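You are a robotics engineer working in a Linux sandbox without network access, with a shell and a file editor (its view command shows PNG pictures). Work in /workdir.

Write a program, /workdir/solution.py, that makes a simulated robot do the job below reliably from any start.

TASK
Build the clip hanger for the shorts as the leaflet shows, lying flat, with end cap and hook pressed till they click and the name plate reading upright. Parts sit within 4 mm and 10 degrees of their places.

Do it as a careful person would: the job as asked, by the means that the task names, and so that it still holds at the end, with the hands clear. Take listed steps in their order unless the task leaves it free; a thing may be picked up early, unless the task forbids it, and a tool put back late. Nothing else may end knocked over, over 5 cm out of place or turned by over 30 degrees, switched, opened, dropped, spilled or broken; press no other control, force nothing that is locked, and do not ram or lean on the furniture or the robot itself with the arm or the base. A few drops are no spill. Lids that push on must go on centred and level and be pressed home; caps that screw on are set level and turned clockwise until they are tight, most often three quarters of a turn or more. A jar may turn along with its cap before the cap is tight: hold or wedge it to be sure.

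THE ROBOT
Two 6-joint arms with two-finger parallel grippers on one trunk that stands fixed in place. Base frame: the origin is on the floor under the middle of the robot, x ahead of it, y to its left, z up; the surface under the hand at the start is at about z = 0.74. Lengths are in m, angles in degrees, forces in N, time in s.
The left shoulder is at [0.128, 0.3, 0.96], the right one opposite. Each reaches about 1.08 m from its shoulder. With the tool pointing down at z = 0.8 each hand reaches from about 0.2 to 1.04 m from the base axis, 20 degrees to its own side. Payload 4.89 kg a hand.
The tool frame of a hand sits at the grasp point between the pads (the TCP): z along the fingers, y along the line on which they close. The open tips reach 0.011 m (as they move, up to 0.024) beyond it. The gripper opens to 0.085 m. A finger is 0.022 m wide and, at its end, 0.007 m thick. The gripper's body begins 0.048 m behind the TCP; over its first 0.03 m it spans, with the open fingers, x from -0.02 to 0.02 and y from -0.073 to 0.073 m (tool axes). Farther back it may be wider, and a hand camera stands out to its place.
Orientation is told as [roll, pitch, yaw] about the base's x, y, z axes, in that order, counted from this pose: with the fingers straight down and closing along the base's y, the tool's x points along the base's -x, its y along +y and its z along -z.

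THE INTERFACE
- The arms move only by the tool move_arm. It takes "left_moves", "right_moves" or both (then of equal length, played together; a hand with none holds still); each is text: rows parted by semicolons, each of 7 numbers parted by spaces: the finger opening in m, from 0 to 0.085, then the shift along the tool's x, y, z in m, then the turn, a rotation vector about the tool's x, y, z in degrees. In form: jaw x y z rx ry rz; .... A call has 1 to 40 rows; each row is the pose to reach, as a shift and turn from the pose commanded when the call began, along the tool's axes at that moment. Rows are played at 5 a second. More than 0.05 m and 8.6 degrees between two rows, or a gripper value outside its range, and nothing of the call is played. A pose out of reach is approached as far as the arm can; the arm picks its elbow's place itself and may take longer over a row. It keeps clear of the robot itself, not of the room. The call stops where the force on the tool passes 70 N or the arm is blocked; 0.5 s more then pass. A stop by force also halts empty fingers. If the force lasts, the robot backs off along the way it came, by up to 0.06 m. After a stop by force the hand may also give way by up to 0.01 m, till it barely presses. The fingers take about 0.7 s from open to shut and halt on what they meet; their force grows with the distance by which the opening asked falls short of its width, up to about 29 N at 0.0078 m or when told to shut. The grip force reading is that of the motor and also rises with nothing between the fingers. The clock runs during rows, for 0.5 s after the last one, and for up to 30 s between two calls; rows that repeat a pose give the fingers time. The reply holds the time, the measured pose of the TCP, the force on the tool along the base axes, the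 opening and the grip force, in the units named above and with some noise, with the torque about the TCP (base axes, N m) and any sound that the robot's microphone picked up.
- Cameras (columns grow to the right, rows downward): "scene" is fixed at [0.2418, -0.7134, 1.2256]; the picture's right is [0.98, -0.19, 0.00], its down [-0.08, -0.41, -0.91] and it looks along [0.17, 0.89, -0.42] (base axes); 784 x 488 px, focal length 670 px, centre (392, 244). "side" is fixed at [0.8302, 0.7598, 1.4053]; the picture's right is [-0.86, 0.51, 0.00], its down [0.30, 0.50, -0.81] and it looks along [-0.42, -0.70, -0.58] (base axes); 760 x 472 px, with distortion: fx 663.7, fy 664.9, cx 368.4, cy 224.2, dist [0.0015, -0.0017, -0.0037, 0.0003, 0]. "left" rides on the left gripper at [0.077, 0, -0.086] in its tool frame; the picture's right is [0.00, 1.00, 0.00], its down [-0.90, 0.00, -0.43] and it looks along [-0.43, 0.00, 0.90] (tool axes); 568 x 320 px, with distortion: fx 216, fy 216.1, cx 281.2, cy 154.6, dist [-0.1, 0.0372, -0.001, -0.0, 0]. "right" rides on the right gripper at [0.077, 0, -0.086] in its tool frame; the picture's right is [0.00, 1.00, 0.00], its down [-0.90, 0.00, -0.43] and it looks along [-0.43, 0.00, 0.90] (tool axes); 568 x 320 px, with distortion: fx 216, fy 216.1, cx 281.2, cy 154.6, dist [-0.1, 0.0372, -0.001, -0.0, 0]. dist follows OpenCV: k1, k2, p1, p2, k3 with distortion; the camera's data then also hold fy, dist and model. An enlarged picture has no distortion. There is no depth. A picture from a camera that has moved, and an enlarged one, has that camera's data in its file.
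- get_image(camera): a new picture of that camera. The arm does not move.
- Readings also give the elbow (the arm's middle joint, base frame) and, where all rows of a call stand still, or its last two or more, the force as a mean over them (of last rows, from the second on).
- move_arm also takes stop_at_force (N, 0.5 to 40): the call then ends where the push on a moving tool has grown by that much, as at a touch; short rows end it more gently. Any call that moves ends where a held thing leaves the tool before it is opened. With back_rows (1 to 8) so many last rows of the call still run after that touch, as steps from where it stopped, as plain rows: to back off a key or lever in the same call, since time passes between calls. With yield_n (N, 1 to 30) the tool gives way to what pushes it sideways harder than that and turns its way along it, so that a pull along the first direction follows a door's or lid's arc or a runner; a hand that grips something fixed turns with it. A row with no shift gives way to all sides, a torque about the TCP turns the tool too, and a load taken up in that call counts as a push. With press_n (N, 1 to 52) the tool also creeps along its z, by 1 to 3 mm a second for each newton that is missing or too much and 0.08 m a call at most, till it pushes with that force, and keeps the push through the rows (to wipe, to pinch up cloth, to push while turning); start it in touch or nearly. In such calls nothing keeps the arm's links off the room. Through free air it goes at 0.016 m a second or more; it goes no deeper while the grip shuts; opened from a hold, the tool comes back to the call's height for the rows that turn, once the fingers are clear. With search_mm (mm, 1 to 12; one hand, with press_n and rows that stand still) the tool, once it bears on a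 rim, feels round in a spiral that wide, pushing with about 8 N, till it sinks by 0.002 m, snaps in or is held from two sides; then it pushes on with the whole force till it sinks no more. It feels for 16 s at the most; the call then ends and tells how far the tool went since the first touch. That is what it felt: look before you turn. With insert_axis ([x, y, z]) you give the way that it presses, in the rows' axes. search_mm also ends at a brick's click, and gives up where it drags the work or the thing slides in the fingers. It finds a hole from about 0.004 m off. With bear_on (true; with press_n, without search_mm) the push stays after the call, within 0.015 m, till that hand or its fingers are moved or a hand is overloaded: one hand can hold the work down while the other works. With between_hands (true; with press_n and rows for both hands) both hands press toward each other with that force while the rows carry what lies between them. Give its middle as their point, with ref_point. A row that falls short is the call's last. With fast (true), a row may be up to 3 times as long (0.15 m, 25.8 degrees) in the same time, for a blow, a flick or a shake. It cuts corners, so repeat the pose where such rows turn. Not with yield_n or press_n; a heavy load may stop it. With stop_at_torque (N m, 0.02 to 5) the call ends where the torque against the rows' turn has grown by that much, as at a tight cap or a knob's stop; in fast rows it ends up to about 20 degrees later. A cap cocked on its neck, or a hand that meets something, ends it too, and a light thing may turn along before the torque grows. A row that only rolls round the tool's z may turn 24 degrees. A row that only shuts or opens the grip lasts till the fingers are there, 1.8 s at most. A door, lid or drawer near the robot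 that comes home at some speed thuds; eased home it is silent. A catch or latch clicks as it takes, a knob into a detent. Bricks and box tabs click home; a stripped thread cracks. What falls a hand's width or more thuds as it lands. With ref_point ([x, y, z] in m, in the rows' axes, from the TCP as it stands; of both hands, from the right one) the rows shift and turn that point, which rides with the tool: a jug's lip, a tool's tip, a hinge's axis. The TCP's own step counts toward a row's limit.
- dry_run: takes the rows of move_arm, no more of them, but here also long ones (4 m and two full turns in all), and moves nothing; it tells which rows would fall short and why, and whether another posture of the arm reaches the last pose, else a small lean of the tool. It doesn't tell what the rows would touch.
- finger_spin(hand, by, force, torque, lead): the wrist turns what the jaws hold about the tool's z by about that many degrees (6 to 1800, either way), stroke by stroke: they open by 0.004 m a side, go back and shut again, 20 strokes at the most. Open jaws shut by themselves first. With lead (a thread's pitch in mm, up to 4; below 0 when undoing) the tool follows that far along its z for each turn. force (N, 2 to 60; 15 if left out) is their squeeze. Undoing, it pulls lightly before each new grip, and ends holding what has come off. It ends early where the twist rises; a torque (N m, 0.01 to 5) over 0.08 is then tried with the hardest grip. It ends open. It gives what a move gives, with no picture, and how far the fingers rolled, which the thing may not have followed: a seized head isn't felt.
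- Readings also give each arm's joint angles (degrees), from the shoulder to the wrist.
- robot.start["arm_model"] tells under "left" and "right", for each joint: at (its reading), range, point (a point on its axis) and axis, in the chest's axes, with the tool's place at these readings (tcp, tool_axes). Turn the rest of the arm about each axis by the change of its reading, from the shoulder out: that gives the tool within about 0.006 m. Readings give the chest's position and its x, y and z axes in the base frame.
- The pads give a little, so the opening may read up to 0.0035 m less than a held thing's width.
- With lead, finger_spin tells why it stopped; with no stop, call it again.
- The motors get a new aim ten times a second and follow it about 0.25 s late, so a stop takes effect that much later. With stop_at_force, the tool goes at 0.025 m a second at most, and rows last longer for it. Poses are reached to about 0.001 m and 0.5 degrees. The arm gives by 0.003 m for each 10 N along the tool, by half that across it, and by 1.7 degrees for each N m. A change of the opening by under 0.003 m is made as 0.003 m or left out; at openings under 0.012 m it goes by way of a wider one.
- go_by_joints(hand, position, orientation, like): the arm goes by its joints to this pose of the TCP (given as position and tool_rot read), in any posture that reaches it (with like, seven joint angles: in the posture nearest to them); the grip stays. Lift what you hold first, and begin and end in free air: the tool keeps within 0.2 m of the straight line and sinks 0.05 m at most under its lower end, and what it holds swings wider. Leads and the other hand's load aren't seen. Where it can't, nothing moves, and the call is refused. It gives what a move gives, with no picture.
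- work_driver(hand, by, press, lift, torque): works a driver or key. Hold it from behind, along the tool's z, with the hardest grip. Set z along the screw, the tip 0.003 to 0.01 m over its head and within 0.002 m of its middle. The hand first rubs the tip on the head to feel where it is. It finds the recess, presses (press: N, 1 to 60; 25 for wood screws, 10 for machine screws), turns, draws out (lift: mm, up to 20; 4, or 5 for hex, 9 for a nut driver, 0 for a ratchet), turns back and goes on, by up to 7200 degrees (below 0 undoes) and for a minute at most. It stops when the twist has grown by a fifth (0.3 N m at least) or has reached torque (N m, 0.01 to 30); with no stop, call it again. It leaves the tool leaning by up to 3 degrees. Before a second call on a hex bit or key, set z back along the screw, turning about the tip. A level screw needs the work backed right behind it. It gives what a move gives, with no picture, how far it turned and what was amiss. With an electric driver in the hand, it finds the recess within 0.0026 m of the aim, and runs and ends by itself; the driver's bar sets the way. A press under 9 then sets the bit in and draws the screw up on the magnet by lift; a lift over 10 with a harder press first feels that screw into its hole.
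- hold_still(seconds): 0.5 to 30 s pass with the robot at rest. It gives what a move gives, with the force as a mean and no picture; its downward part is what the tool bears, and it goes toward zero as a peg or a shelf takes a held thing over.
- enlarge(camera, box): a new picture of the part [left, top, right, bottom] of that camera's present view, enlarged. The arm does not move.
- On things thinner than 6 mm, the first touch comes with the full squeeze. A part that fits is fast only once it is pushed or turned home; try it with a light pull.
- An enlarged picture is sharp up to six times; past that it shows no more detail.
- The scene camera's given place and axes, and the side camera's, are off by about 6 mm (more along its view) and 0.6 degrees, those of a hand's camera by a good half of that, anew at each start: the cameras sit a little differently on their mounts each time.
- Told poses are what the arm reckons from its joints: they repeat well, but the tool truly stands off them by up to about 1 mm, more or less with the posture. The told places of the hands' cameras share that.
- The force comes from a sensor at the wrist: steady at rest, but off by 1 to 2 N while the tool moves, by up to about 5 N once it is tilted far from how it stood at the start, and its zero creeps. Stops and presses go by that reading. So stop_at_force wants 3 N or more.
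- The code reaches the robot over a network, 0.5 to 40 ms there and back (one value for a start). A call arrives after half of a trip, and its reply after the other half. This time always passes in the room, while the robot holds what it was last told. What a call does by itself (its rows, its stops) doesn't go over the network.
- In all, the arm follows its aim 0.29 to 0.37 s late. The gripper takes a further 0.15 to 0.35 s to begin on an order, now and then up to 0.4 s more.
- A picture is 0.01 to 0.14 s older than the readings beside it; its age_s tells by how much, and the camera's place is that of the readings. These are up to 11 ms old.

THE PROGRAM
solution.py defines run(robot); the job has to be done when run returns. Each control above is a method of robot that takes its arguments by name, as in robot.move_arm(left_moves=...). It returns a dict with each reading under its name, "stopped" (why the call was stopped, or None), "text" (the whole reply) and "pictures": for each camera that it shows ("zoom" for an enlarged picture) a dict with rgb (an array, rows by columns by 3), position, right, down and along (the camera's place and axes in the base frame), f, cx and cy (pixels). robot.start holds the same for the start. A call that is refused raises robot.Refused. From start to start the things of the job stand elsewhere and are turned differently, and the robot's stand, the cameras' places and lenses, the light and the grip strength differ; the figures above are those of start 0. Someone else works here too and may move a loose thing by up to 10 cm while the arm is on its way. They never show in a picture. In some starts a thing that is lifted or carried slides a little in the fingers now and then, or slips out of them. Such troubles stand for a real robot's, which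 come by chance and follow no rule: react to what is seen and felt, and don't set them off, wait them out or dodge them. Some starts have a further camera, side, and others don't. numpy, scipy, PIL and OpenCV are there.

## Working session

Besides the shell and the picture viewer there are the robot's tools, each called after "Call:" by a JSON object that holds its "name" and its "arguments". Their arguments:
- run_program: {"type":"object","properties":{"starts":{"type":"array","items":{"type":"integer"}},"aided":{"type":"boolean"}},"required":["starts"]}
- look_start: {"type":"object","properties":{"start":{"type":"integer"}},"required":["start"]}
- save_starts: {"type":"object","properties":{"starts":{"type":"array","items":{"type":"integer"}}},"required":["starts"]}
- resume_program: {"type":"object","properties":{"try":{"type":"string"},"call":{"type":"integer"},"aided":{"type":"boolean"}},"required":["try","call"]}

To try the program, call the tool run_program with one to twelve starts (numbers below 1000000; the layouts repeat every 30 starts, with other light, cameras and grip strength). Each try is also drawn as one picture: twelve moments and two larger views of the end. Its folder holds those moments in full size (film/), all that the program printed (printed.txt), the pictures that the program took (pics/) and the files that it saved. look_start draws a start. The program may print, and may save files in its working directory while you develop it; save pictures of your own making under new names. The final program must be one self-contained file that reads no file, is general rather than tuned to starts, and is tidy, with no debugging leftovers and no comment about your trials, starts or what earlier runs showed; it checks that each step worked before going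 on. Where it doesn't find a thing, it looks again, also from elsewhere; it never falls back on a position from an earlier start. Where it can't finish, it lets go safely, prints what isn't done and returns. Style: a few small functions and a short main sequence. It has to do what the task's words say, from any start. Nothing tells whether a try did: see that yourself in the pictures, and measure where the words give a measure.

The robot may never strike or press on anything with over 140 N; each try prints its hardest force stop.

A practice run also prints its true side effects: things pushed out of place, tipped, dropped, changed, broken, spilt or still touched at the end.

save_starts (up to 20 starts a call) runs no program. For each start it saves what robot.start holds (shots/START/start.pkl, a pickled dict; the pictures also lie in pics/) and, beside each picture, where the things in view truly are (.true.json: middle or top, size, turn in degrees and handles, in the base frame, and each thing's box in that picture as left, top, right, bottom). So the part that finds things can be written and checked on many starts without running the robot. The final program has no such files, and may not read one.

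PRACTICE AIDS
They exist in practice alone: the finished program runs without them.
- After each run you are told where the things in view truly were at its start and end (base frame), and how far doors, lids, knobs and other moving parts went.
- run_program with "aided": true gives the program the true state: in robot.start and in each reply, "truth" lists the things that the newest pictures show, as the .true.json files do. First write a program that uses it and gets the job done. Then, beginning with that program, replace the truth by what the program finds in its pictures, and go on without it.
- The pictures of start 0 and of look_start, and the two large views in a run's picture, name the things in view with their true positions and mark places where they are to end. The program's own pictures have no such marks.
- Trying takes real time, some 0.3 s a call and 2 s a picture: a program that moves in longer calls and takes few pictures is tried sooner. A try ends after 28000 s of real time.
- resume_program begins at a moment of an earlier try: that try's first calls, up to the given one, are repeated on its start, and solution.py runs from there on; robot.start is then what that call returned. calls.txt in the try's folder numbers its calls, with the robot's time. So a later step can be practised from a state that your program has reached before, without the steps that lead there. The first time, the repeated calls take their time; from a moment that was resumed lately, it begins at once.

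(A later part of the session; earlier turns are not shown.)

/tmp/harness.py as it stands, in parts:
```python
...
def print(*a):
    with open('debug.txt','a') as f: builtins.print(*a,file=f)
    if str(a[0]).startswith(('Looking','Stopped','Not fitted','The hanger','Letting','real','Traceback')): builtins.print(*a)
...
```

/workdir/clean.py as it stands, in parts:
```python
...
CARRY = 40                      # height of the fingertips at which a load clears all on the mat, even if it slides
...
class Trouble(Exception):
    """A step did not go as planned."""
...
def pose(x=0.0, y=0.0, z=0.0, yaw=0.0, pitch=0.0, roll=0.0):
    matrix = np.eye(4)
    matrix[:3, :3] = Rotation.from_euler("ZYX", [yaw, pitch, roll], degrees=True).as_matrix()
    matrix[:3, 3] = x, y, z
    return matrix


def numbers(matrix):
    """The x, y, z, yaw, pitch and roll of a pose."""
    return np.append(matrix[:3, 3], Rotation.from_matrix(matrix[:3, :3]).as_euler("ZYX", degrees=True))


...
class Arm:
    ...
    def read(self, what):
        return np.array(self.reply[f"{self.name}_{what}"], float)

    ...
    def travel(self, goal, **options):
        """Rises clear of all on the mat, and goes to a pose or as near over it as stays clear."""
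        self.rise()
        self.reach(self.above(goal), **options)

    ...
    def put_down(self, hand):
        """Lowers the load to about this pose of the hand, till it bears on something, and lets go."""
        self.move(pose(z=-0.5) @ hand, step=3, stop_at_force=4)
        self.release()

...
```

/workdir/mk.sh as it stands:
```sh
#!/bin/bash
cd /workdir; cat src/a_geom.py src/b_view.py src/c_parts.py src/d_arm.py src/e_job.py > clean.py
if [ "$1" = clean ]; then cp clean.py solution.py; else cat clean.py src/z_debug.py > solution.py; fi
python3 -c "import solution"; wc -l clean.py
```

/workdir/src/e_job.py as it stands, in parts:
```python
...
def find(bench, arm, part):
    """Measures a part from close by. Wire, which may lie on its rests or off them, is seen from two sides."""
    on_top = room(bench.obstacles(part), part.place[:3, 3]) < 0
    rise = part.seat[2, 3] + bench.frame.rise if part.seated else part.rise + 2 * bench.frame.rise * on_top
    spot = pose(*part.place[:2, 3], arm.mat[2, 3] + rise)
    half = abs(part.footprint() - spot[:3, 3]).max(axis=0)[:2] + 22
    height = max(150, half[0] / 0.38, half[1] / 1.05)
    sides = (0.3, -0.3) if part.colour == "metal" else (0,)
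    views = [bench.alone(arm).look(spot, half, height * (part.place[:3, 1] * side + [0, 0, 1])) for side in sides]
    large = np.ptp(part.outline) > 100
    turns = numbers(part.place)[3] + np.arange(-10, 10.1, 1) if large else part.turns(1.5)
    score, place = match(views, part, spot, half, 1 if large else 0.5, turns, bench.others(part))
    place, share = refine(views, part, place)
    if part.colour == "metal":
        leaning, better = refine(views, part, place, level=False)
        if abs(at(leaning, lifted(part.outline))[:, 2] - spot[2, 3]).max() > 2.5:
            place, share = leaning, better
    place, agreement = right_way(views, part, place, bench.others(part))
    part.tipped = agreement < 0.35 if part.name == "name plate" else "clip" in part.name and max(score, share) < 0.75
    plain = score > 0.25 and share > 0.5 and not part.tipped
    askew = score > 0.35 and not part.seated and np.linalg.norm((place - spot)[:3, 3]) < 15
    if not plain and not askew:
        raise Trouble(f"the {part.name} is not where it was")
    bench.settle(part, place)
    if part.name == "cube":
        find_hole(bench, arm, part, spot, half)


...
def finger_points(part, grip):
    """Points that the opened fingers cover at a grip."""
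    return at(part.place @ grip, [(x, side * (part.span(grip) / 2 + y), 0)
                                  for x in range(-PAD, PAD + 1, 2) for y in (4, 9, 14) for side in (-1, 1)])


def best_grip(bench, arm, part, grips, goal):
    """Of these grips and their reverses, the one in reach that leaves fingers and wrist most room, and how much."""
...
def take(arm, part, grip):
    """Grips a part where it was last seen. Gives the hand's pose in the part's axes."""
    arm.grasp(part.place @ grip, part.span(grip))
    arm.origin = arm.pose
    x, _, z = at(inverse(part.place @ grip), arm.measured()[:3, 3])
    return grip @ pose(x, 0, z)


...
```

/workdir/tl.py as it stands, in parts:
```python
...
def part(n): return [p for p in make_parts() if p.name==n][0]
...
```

View /tmp/m.png

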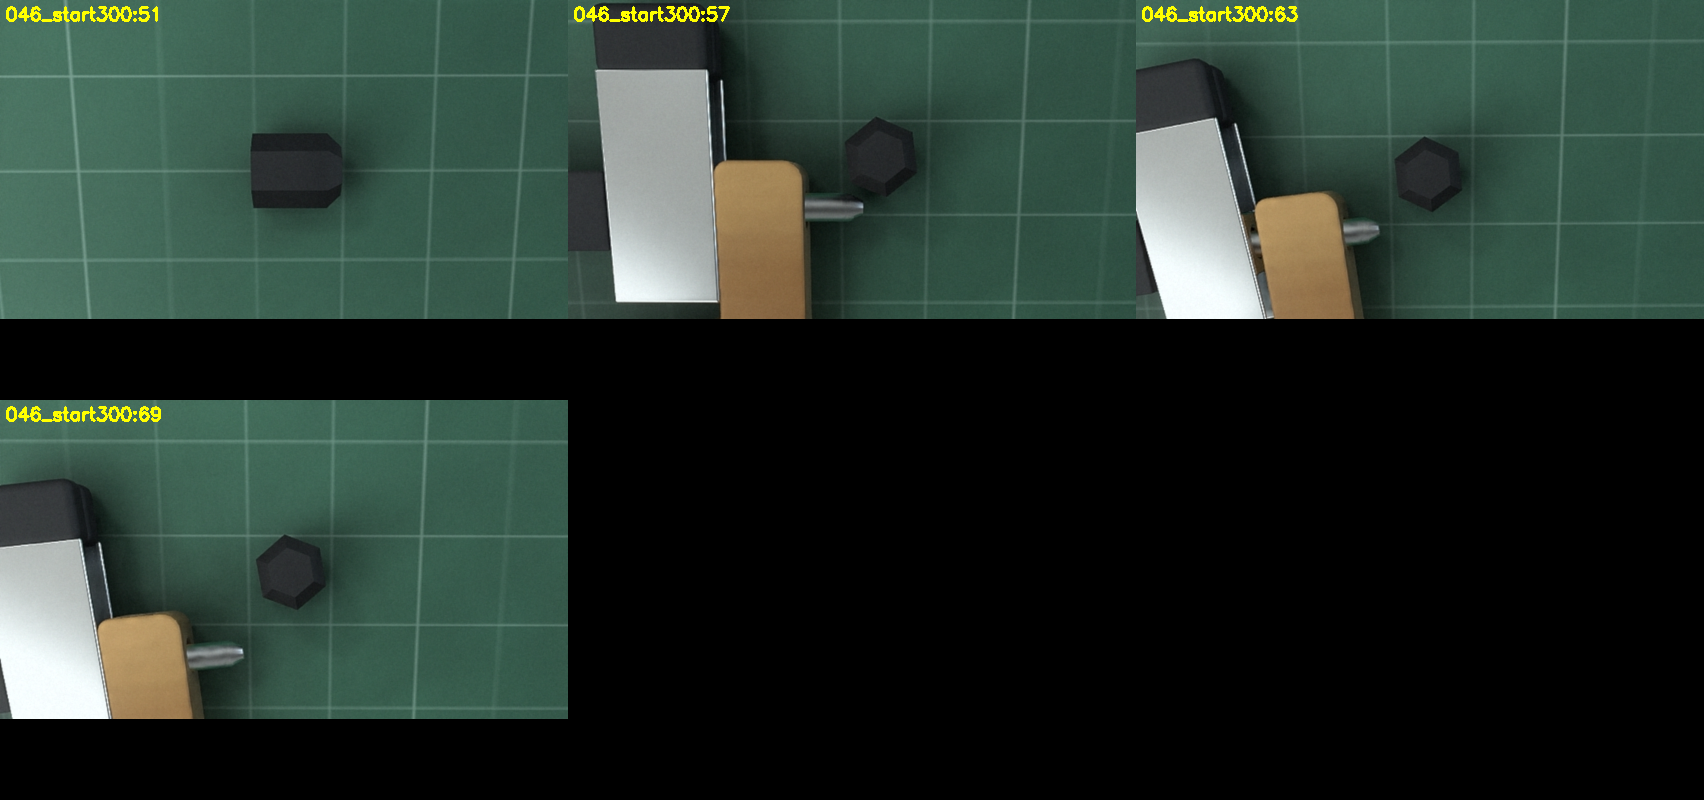

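```bash
cd /workdir; cat src/t_tip.py; grep -h "find end cap" runs/0[3-4]*/debug.txt | python3 -c "
import sys,re
R=[]
for l in sys.stdin:
    m=re.search(r'sc ([-\d.]+) ag ([-\d.]+).*\] ([\d.]+) \| true .* tilt (\d+) z \[(.*?)\]',l)
    if m: R.append((max(float(m[1]),float(m[3])),float(m[1]),float(m[2]),float(m[3]),int(m[4]),m[5]))
R.sort()
print(len(R))
for r in R[:45]: print(r)
"; grep -n "did not click" -B32 runs/046_start311/debug.txt | cut -c1-220
```

```text
def build(bench):
    survey(bench,0)
    for name,n in (("cube",1),("name plate",1),("name plate",1),("name plate",1),("end cap",1)):
        part=bench.named(name)
        arm=bench.nearest(part)[0]
        find(bench,arm,part)
        spot=pose(*free_spot(bench,part),arm.mat[2,3]+part.rise,90)
        if name=="name plate": part.place=pose(*part.place[:3,3],numbers(part.place)[3]%180)
        grip,_=best_grip(bench,arm,part,[pose(yaw=90,pitch=35) if name=="name plate" else pose(pitch=35)],spot)
        hand=spot@take(arm,part,grip)@pose(pitch=-2*numbers(grip)[4])
        arm.lower(pose(z=8)@hand); arm.put_down(hand); bench.settle(part,spot)
        with suppress(Trouble): find(bench,arm,part)
    survey(bench,0)
    for name in ("cube","name plate"):
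        part=bench.named(name)
        arm=bench.nearest(part)[0]
        fetch(bench,arm,part); arm.put_down(arm.origin)
    part=bench.named("right clip")
    fetch(bench,bench.right,part); bench.right.put_down(bench.right.origin)
157
(0.37, 0.15, 0.55, 0.37, 0, '746. 765.')
(0.56, 0.56, 0.31, 0.23, 0, '746. 765.')
(0.58, 0.58, 0.32, 0.18, 0, '746. 765.')
(0.58, 0.58, 0.32, 0.21, 0, '746. 765.')
(0.59, 0.59, 0.32, 0.23, 0, '746. 765.')
(0.59, 0.59, 0.32, 0.27, 0, '746. 765.')
(0.6, 0.6, 0.33, 0.29, 0, '746. 765.')
(0.61, 0.61, 0.34, 0.27, 0, '746. 765.')
(0.89, 0.89, 0.52, 0.79, 90, '746. 759.')
(0.9, 0.9, 0.62, 0.87, 90, '746. 759.')
(0.91, 0.91, 0.55, 0.79, 90, '746. 759.')
(0.91, 0.91, 0.57, 0.74, 90, '746. 759.')
(0.91, 0.91, 0.6, 0.87, 90, '746. 759.')
(0.92, 0.92, 0.56, 0.77, 90, '746. 759.')
(0.92, 0.92, 0.6, 0.76, 90, '746. 759.')
(0.92, 0.92, 0.61, 0.76, 90, '746. 759.')
(0.92, 0.92, 0.62, 0.85, 90, '746. 759.')
(0.92, 0.92, 0.64, 0.84, 90, '746. 759.')
(0.93, 0.93, 0.58, 0.81, 90, '746. 759.')
(0.93, 0.93, 0.6, 0.81, 90, '746. 759.')
(0.93, 0.93, 0.6, 0.84, 90, '746. 759.')
(0.93, 0.93, 0.61, 0.84, 90, '746. 759.')
(0.93, 0.93, 0.62, 0.76, 90, '746. 759.')
(0.93, 0.93, 0.62, 0.81, 90, '746. 759.')
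(0.93, 0.93, 0.62, 0.84, 90, '746. 759.')
(0.93, 0.93, 0.62, 0.84, 90, '746. 759.')
(0.93, 0.93, 0.62, 0.84, 90, '746. 759.')
(0.93, 0.93, 0.63, 0.84, 90, '746. 759.')
(0.93, 0.93, 0.64, 0.84, 90, '746. 759.')
(0.93, 0.93, 0.65, 0.84, 90, '746. 759.')
(0.94, 0.94, 0.58, 0.79, 90, '746. 759.')
(0.94, 0.94, 0.6, 0.76, 90, '746. 759.')
(0.94, 0.94, 0.6, 0.79, 90, '746. 759.')
(0.94, 0.94, 0.6, 0.82, 90, '746. 759.')
(0.94, 0.94, 0.6, 0.84, 90, '746. 759.')
(0.94, 0.94, 0.62, 0.73, 90, '746. 759.')
(0.94, 0.94, 0.62, 0.73, 90, '746. 759.')
(0.94, 0.94, 0.62, 0.84, 90, '746. 759.')
(0.94, 0.94, 0.63, 0.73, 90, '746. 759.')
(0.94, 0.94, 0.63, 0.81, 90, '743. 763.')
(0.94, 0.94, 0.63, 0.81, 90, '746. 759.')
(0.94, 0.94, 0.63, 0.82, 90, '746. 759.')
(0.94, 0.94, 0.63, 0.84, 90, '746. 759.')
(0.94, 0.94, 0.63, 0.84, 90, '746. 759.')
(0.94, 0.94, 0.64, 0.73, 90, '746. 759.')
101-      t380 left [419.6 123.5 765.6   0.1  -0.   -0. ] err [-0.21  0.15 -0.05  0.19  0.2  -0.1 ] F [ 0.2  0.  -0.3] T [ 0.02  0.01 -0.02] w 0.0  
102-      t382 left [419.6 123.6 765.6   0.2   0.1  -0. ] err [ 0.1  -0.19 -3.83  0.13  0.04 -0.07] F [-2.3  1.7 10.8] T [ 0.02  0.05 -0.01] w 0.0  
103-      t386 right [ 400.6 -395.7  748.7   90.1    0.    -0. ] err [-0.14 -0.22 -0.2  -0.01  0.1  -0.1 ] F [-0.3  0.2 -0.3] T [-0.03 -0.03  0.04] w 5.8  
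104-      t396 right [ 400.2 -191.7  749.9   90.1    0.    -0. ] err [ 0.05  0.62  0.2  -0.01 -0.1   0.2 ] F [-0.5 -1.2 -1.9] T [-0.05 -0.05 -0.03] w 5.8  
105-      t403 right [ 400.5 -308.5  749.1   90.1    0.    -0. ] err [-0.03 -0.6   0.25 -0.01 -0.1   0.1 ] F [-0.7 -0.4  0.3] T [ 0.04 -0.08 -0.01] w 24.1  
106-      t405 right [ 400.5 -308.5  749.1   90.1    0.    -0. ] err [-0.03 -0.4   0.45 -0.01 -0.1   0.1 ] F [-0.4  0.   0.7] T [ 0.   -0.06 -0.02] w 14.0  
107-      t412 right [ 400.2 -191.5  750.3   90.1    0.    -0. ] err [ 0.35  0.08 -0.65 -0.11  0.2   0.1 ] F [-0.4 -0.9  0.4] T [-0.01 -0.05 -0.06] w 14.0  
108-      t413 right [ 400.2 -185.5  750.3   90.1    0.    -0. ] err [-0.95 -0.03 -0.75 -0.11  0.2   0.1 ] F [-0.6 -4.1  0.6] T [-0.03 -0.01 -0.06] w 14.0  
109-  shortfall pic 51 0 true -1.033617164381711
110-press_cap end cap t=420/417
111-  find frame (left) pic 52 sc 0.94 ag 1.00 [440.5 -20.3 753.9  -0.   -0.   -0. ] 0.94 | true [440. -20. 754.] yaw -90.0 tilt 90 z [746. 762.] | seat err 
112-  find end cap (left) pic 53 sc 0.94 ag 0.66 [322.8 228.9 752.7  89.9   0.   -0. ] 0.76 | true [322. 229. 753.] yaw 90.0 tilt 90 z [746. 759.] | seat err 
113-      t435 left [322.8 232.9 747.9  89.9   0.   -0. ] err [ 0.29 -0.18 -0.1  -0.04 -0.1   0.2 ] F [0.3 0.3 0.1] T [-0.04  0.04 -0.02] w 25.2  
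114-      t437 left [322.8 232.9 747.9  89.9   0.   -0. ] err [ 0.29 -0.18 -0.1  -0.04 -0.1   0.2 ] F [0.4 0.1 0.2] T [-0.01  0.04 -0.01] w 15.1  
115-      t444 right [ 400.4 -213.3  786.6   90.     0.    -0. ] err [ 0.2  -0.67  0.25  0.01 -0.3   0.  ] F [-1.2 -0.2  0.4] T [ 0.03 -0.15 -0.04] w 0.0  
116-      t446 right [ 400.4 -213.3  748.4   90.     0.    -0. ] err [ 0.1  -0.57 -0.4   0.01 -0.3   0.  ] F [-0.8 -0.1  1. ] T [-0.01 -0.09 -0.01] w 0.0  
117-      t448 right [ 400.4 -203.3  748.4   90.     0.    -0. ] err [ 0.01 -1.09 -0.2   0.01  0.4  -0.3 ] F [-0.8  0.1  0. ] T [-0.04 -0.11 -0.02] w 0.0  
118-      t452 left [400.5 163.5 749.   90.    0.   -0. ] err [ 0.03 -0.22  0.3  -0.09 -0.1   0.  ] F [ 1.1  0.6 -0.7] T [-0.08  0.13  0.  ] w 15.1  
119-      t454 left [400.5 151.5 749.   90.    0.   -0. ] err [ 2.9   0.52  0.   -0.09 -0.5   0.1 ] F [ 1.1  1.1 -0.4] T [ 0.01  0.16 -0.01] w 15.1  stopped in row 4 (left hand): the force on the tool changed by as much
120-      t458 left [402.  151.5 749.   90.    0.   -0. ] err [ 2.39 -0.03 -0.   -0.09 -0.    0.2 ] F [-0.1  1.1 -0.1] T [-0.03 -0.02 -0.02] w 15.1  stopped in row 3 (left hand): the force on the tool changed by as much
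121-      t461 left [400.5 151.5 747.5  90.    0.   -0. ] err [ 1.39  0.47 -0.4  -0.09 -0.    0.2 ] F [ 0.7  1.4 -0.6] T [-0.03  0.13 -0.02] w 15.1  stopped in row 3 (left hand): the force on the tool changed by as much
122-      t464 left [400.5 151.5 750.5  90.    0.   -0. ] err [ 0.83  0.37  0.1  -0.09 -0.1   0.2 ] F [ 0.4  3.4 -0.5] T [-0.01  0.09 -0.04] w 15.1  
123-      t465 left [400.5 148.5 750.5  90.    0.   -0. ] err [ 2.4  -0.1  -0.2   0.01 -0.5  -0.2 ] F [0.6 8.4 0. ] T [ 0.07  0.13 -0.03] w 15.1  
124-      t466 left [400.5 146.5 750.5  90.    0.   -0. ] err [ 3.33 -0.26 -0.5   0.01 -0.8  -0.1 ] F [ 0.7 11.5  0.5] T [ 0.22  0.14 -0.03] w 15.1  
125-      t467 left [400.5 144.5 750.5  90.    0.   -0. ] err [ 4.41 -0.52 -0.3   0.11 -1.    0.  ] F [ 0.5 14.  -0.5] T [ 0.31  0.08 -0.02] w 15.1  
126-      t468 left [400.5 142.5 750.5  90.    0.   -0. ] err [ 3.53 -0.22  0.3   0.11 -0.8   0.  ] F [-1.5 12.9  2.8] T [ 0.21  0.05 -0.02] w 13.7  
127-      t469 left [400.5 140.5 750.5  90.    0.   -0. ] err [ 4.71 -0.32  1.1   0.11 -1.    0.  ] F [-0.7 16.3  3.2] T [ 0.27  0.12 -0.04] w 13.7  
128-      t471 left [400.5 138.5 750.5  90.    0.   -0. ] err [ 6.59 -0.12  1.51  0.11 -1.2   0.  ] F [ 0.  21.3  5.1] T [ 0.31  0.11 -0.04] w 13.7  
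129-      t472 left [400.5 136.5 750.5  90.    0.   -0. ] err [ 7.38  0.04  1.61  0.11 -1.4  -0.1 ] F [ 0.9 25.5  5.9] T [ 0.35  0.1  -0.05] w 13.7  
130-      t473 left [400.5 134.5 750.5  90.    0.   -0. ] err [ 8.36 -0.12  1.81  0.11 -1.6   0.  ] F [-0.6 31.   8.7] T [ 0.39  0.1  -0.07] w 13.7  
131-      t474 left [400.5 132.5 750.5  90.    0.   -0. ] err [ 9.34 -0.26  2.01  0.11 -1.8  -0.1 ] F [-0.1 33.   9.3] T [ 0.53  0.13 -0.04] w 13.7  
132-      t478 left [400.5 163.5 749.   90.    0.   -0. ] err [-0.57 -0.46  0.1   0.01 -0.1  -0.1 ] F [ 0.6 -0.2 -0.8] T [ 0.05  0.06 -0.02] w 13.7  
133:Looking again: the part did not click
```

```bash
cd /workdir; for r in 044_start255 046_start315; do grep -n "left clip is off" -B12 -A22 runs/$r/debug.txt | cut -c1-230; echo; done
```

```text
25-      t119 right [ 650.2 -356.6  749.4   14.6   -0.     0. ] err [-0.35  0.26  0.03  0.12  0.1  -0.  ] F [0.2 0.2 1.1] T [-0.04  0.   -0.01] w 22.1  
26-      t127 right [ 622.7 -193.2  756.4    0.    -0.    -0. ] err [ 0.39  0.12  0.4   0.08 -0.2   0.1 ] F [-0.4  0.5  0.8] T [-0.08 -0.05  0.01] w 22.1  
27-      t128 right [ 622.7 -193.2  748.9    0.    -0.    -0. ] err [ 0.79 -0.08  3.4   0.08 -0.2   0.1 ] F [0.  0.1 1.7] T [-0.02 -0.08  0.  ] w 22.1  stopped in row 4 (right hand): the force on the tool changed by as muc
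28-  find right clip (right) pic 22 sc 0.97 ag 0.71 [ 640.3 -193.   754.4    0.1   -0.     0. ] 0.97 | true [ 640. -193.  754.] yaw -90.0 tilt 0 z [746. 762.] | seat err [0.2 0.2 0.1]
29-set_in left clip t=133/64
30-  find frame (left) pic 23 sc 0.92 ag 1.00 [689.  -70.8 752.7   0.1  -0.    0. ] 0.96 | true [690. -70. 754.] yaw -90.0 tilt 90 z [746. 762.] | seat err 
31-  find left clip (left) pic 24 sc 0.93 ag 0.61 [777.  270.7 752.7 -94.9  -0.    0. ] 0.75 | true [777. 271. 754.] yaw 175.0 tilt 12 z [740. 768.] | seat err 
32-      t152 left [778.4 287.6 747.7 -94.9  -0.    0. ] err [-0.27  0.4   0.24 -0.1  -0.1  -0.1 ] F [-0.9 -0.4 -2. ] T [ 0.06 -0.12  0.01] w 32.3  
33-      t154 left [778.4 287.6 747.7 -94.9  -0.    0. ] err [-0.27  0.4   0.24 -0.1  -0.1  -0.1 ] F [-0.9  0.  -2. ] T [ 0.02 -0.12  0.02] w 22.4  
34-      t163 left [621.6  52.2 754.9   0.1  -0.    0. ] err [ 0.15 -0.27 -0.7   0.14 -0.1   0.2 ] F [-0.7  0.1  0.1] T [-0.02 -0.1   0.  ] w 22.1  
35-      t164 left [621.6  52.2 747.4   0.1  -0.    0. ] err [ 0.35 -0.37  6.1   0.14 -0.1   0.2 ] F [-0.3  0.2  0.8] T [-0.05 -0.06  0.01] w 22.1  stopped in row 3 (left hand): the force on the tool changed by as much
36-  find left clip (left) pic 25 sc 0.97 ag 0.65 [642.3  51.8 752.7   1.2  -0.   -0. ] 0.97 | true [643.  53. 754.] yaw -89.0 tilt 0 z [746. 762.] | seat err [ 3.4 -0.4  1.1]
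37:Looking again: the left clip is off its place
38-survey  t=137/174
39-   AUDIT t178 left [600.6  88.6 963.4   0.1   0.7   0. ] err [ 0.4  0.6  2.9  0.1 -0.1 -0.2] F [-1.   1.3 -0.3] T [-0.17 -0.13 -0.02] {'jaw': 85, 'rest': 2} survey/look | 't: 177.5\nleft_position: [0.6013, 0.0893, 0.9903]\nleft
40-   survey frame 0.77 [692. -72.   0.]
41-   survey rod 0.83 [512.  -88.1  90. ]
42-   survey hook 0.76 [781.8 170.1   0. ]
43-   survey left clip 0.91 [641.9  52.    0. ]
44-   survey name plate 0.67 [ 592.2 -352.1  135. ]
45-   survey end cap 0.70 [569.8 179.9 112.5]
46-   survey cube 0.73 [ 658.2 -310.    90. ]
47-set_in left clip t=189/184
48-  find frame (left) pic 30 sc 0.97 ag 1.00 [689.  -70.7 752.7   0.   -0.    0. ] 0.96 | true [690. -70. 754.] yaw -90.0 tilt 90 z [746. 762.] | seat err 
49-  find left clip (left) pic 31 sc 0.97 ag 0.69 [642.5  51.8 752.7   1.2  -0.   -0. ] 0.97 | true [643.  53. 754.] yaw -89.0 tilt 0 z [746. 762.] | seat err 
50-      t212 left [625.5  51.4 747.7   1.2  -0.   -0. ] err [-0.11 -0.15  0.34 -0.2   0.   -0.3 ] F [-0.4  0.9  0. ] T [-0.11 -0.06  0.  ] w 32.0  
51-      t213 left [625.5  51.4 747.7   1.2  -0.   -0. ] err [-0.11 -0.25  0.24 -0.2   0.   -0.3 ] F [-0.1  0.6 -0.1] T [-0.06 -0.01 -0.01] w 22.1  
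52-      t215 left [621.8  52.2 748.9   0.   -0.    0. ] err [ 0.21  0.38 -0.1   0.16 -0.1  -0.  ] F [-0.1  0.7 -1.3] T [-0.06  0.01 -0.01] w 22.1  
53-      t216 left [621.8  52.2 747.4   0.   -0.    0. ] err [ 0.15  0.18  0.6   0.16 -0.2  -0.  ] F [-0.3  0.5 -0.3] T [-0.05 -0.01  0.  ] w 22.1  
54-  find left clip (left) pic 32 sc 0.97 ag 0.68 [638.7  52.2 752.7   0.7   0.   -0. ] 0.97 | true [639.  53. 754.] yaw -89.0 tilt 0 z [746. 762.] | seat err [-0.3  0.   0.6]
55-lay_aside cube t=199/220
56-  find cube (right) pic 33 sc 0.92 ag 1.00 [ 660.2 -310.2  754.4   90.    -0.    -0. ] 1.00 | true [ 660. -310.  754.] yaw -90.0 tilt 90 z [746. 762.] | seat err 
57-      t239 right [ 664.7 -310.2  749.4    0.    -0.     0. ] err [ 0.45  0.22  0.23 -0.11 -0.2  -0.  ] F [-0.3  0.   0.8] T [ 0.01 -0.04  0.  ] w 25.9  
58-      t241 right [ 664.7 -310.2  749.4    0.    -0.     0. ] err [ 0.45  0.22  0.23 -0.11 -0.2  -0.  ] F [-0.1 -0.1  0.7] T [ 0.03 -0.01 -0.01] w 16.0  
59-      t249 right [ 726.2 -302.9  749.1   90.     0.     0. ] err [-0.36  0.27  0.5   0.    0.    0.2 ] F [-0.3  0.1  0.6] T [-0.04 -0.06  0.01] w 16.0  stopped in row 15 (right hand): the force on the tool changed by as mu

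46-      t180 right [ 650.  -357.5  749.7   14.4   -0.    -0. ] err [ 0.32  0.15 -0.43  0.08 -0.2   0.1 ] F [ 0.  -0.1  0.2] T [0.03 0.01 0.  ] w 22.0  
47-      t187 right [ 623.7 -193.9  756.3    0.    -0.    -0. ] err [-0.1   0.02 -0.7  -0.01  0.   -0.1 ] F [ 0.2 -0.5  0.2] T [0.09 0.03 0.  ] w 22.0  
48-      t189 right [ 623.7 -193.9  748.8    0.    -0.    -0. ] err [ 0.    0.12  0.9  -0.01  0.   -0.1 ] F [-0.4 -0.4  0.5] T [ 0.07 -0.08  0.  ] w 22.0  stopped in row 4 (right hand): the force on the tool changed by as muc
49-  find right clip (right) pic 30 sc 0.98 ag 0.79 [ 640.2 -194.   754.7    0.1   -0.     0. ] 0.97 | true [ 640. -193.  754.] yaw -90.0 tilt 0 z [746. 762.] | seat err [-0.2 -0.1  0.1]
50-set_in left clip t=194/143
51-  find frame (left) pic 31 sc 0.92 ag 1.00 [689.7 -69.8 753.5  -0.1  -0.   -0. ] 0.97 | true [690. -70. 754.] yaw -90.0 tilt 90 z [746. 762.] | seat err 
52-  find left clip (left) pic 32 sc 0.95 ag 0.66 [776.6 271.6 753.5 -96.   -0.    0. ] 0.70 | true [777. 271. 754.] yaw 175.0 tilt 12 z [740. 768.] | seat err 
53-      t212 left [778.3 288.5 748.5 -96.   -0.    0. ] err [-0.09  0.41  0.64  0.   -0.1  -0.1 ] F [-0.9 -0.7  0.1] T [ 0.1  -0.13  0.01] w 32.5  
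54-      t214 left [778.3 288.5 748.5 -96.   -0.    0. ] err [-0.09  0.41  0.64  0.   -0.1  -0.1 ] F [-0.8 -1.   0.2] T [ 0.14 -0.12  0.01] w 22.0  
55-      t222 left [622.8  53.3 756.1  -0.1  -0.   -0. ] err [ 0.53 -0.12 -0.6  -0.23  0.    0.  ] F [-0.3 -0.6  0. ] T [ 0.08 -0.03  0.01] w 22.0  
56-      t223 left [622.8  53.3 748.6  -0.1  -0.   -0. ] err [ 0.63 -0.16  6.5  -0.23  0.   -0.1 ] F [-0.3 -0.2  0.5] T [ 0.03 -0.1   0.02] w 22.0  stopped in row 2 (left hand): the force on the tool changed by as much
57-  find left clip (left) pic 33 sc 0.97 ag 0.70 [643.1  53.7 753.5   0.4   0.    0. ] 0.96 | true [643.  53. 754.] yaw -89.0 tilt 0 z [746. 762.] | seat err [3.2 0.4 0.5]
58:Looking again: the left clip is off its place
59-survey  t=198/232
60-   AUDIT t238 left [872.   68.6 964.2  -0.1   0.7  -0. ] err [-6.8  0.9 -0.9  0.2  0.1 -0.2] F [-0.1 -0.6  0.2] T [ 0.08 -0.02 -0.01] {'jaw': 85, 'rest': 2} survey/look | 't: 238.4\nleft_position: [0.8655, 0.0696, 0.9874]\nleft
61-   survey frame 0.40 [692.  -72.   -1.5]
62-   survey rod 0.89 [512. -88.  90.]
63-   survey hook 0.84 [782. 170.  -0.]
64-   survey left clip 0.89 [642.  52.  -0.]
65-   survey name plate 0.62 [ 592. -352.  135.]
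66-   survey end cap 0.69 [572.  180.  -67.5]
67-   survey cube 0.75 [ 660. -312.   90.]
68-set_in left clip t=248/244
69-  find frame (left) pic 38 sc 0.96 ag 1.00 [689.7 -69.9 753.5  -0.   -0.   -0. ] 0.96 | true [690. -70. 754.] yaw -90.0 tilt 90 z [746. 762.] | seat err 
70-  find left clip (left) pic 39 sc 0.97 ag 0.71 [642.8  53.6 753.5   0.2   0.    0. ] 0.96 | true [643.  53. 754.] yaw -89.0 tilt 0 z [746. 762.] | seat err 
71-      t270 left [625.8  53.6 748.5   0.2   0.    0. ] err [ 0.24  0.34  0.14 -0.23 -0.1  -0.  ] F [-0.1 -0.5 -0.4] T [ 0.05 -0.01  0.01] w 32.5  
72-      t272 left [625.8  53.6 748.5   0.2   0.    0. ] err [ 0.24  0.34  0.24  0.27 -0.1  -0.  ] F [-0.1 -0.7  0.1] T [ 0.07 -0.03  0.  ] w 22.0  
73-      t273 left [623.   53.2 749.7  -0.   -0.   -0. ] err [ 0.   -0.08 -0.1  -0.06 -0.1   0.  ] F [ 0.2 -0.1 -0.4] T [0.02 0.03 0.01] w 22.0  
74-      t274 left [623.   53.2 748.2  -0.   -0.   -0. ] err [ 0.    0.08  0.6   0.04 -0.1  -0.1 ] F [ 0.1 -0.2  0.3] T [0.03 0.   0.01] w 22.0  stopped in row 2 (left hand): the force on the tool changed by as much
75-  find left clip (left) pic 40 sc 0.97 ag 0.71 [640.1  53.2 753.5  -0.    0.    0. ] 0.97 | true [640.  53. 754.] yaw -90.0 tilt 0 z [746. 762.] | seat err [0.3 0.  0. ]
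76-lay_aside cube t=259/279
77-  find cube (right) pic 41 sc 0.92 ag 1.00 [ 659.8 -311.   754.7   89.9   -0.     0. ] 1.00 | true [ 660. -310.  754.] yaw -90.0 tilt 90 z [746. 762.] | seat err 
78-      t297 right [ 664.4 -311.   749.7   -0.1    0.     0. ] err [-0.42  0.55  0.17  0.16 -0.   -0.2 ] F [0.2 0.1 0.3] T [0.02 0.04 0.  ] w 26.0  
79-      t298 right [ 664.4 -311.   749.7   -0.1    0.     0. ] err [-0.42  0.55  0.17  0.16 -0.   -0.2 ] F [ 0.1 -0.1  0.5] T [0.05 0.02 0.  ] w 16.0  
80-      t305 right [ 576.1 -290.   749.4    0.     0.     0. ] err [0.38 0.09 0.3  0.1  0.   0.5 ] F [0.1 0.4 1. ] T [-0.05  0.06 -0.01] w 16.0  
```

```bash
cd /workdir; mkdir -p old/v46; cp src/*.py old/v46/
python3 - <<'E'
p='src/e_job.py'; s=open(p).read()
old='''    part.tipped = agreement < 0.35 if part.name == "name plate" else "clip" in part.name and max(score, share) < 0.75
'''
new='''    other_shape = part.name.endswith(("clip", "cap")) and max(score, share) < 0.75
    part.tipped = other_shape or part.name == "name plate" and agreement < 0.35
'''
assert old in s; s=s.replace(old,new)
old='''    """Points that the opened fingers cover at a grip."""'''
new='''    """Points that the fingers sweep as they shut on a grip."""'''
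assert old in s; s=s.replace(old,new)
old='for y in (4, 9, 14) for side'
new='for y in (0, 4, 9, 14) for side'
assert old in s; s=s.replace(old,new)
open(p,'w').write(s)
E
cat > src/t_stand.py <<'E'

# ---- practice harness: stands the cap on end, near the rod's tip or the frame
_pc=press_cap
STOOD=[]
def press_cap(bench,cap):
    if not STOOD:
        STOOD.append(1)
        rng=np.random.default_rng(int(bench.left.robot.start['pictures']['scene']['rgb'].sum()))
        arm=bench.left
        find(bench,arm,bench.frame); find(bench,arm,cap)
        x,y=[(-58,172),(-40,185),(-75,190),(-22,175),(-80,150),(-60,230)][rng.integers(6)]
        spot=bench.frame.place@pose(x,y,1.5,90)
        grip,_=best_grip(bench,arm,cap,[pose(z=-1,pitch=40)],spot)
        hand=spot@take(arm,cap,grip)@pose(pitch=-2*numbers(grip)[4])
        arm.travel(pose(z=CARRY)@hand); arm.put_down(hand)
        print('STOOD',x,y); builtins.print('stood',x,y)
        raise Trouble('stood the cap up')
    return _pc(bench,cap)
E
./mk.sh; cat clean.py src/z_debug.py src/t_stand.py > solution.py; python3 -c "import solution"
```

```text
999 clean.py
```

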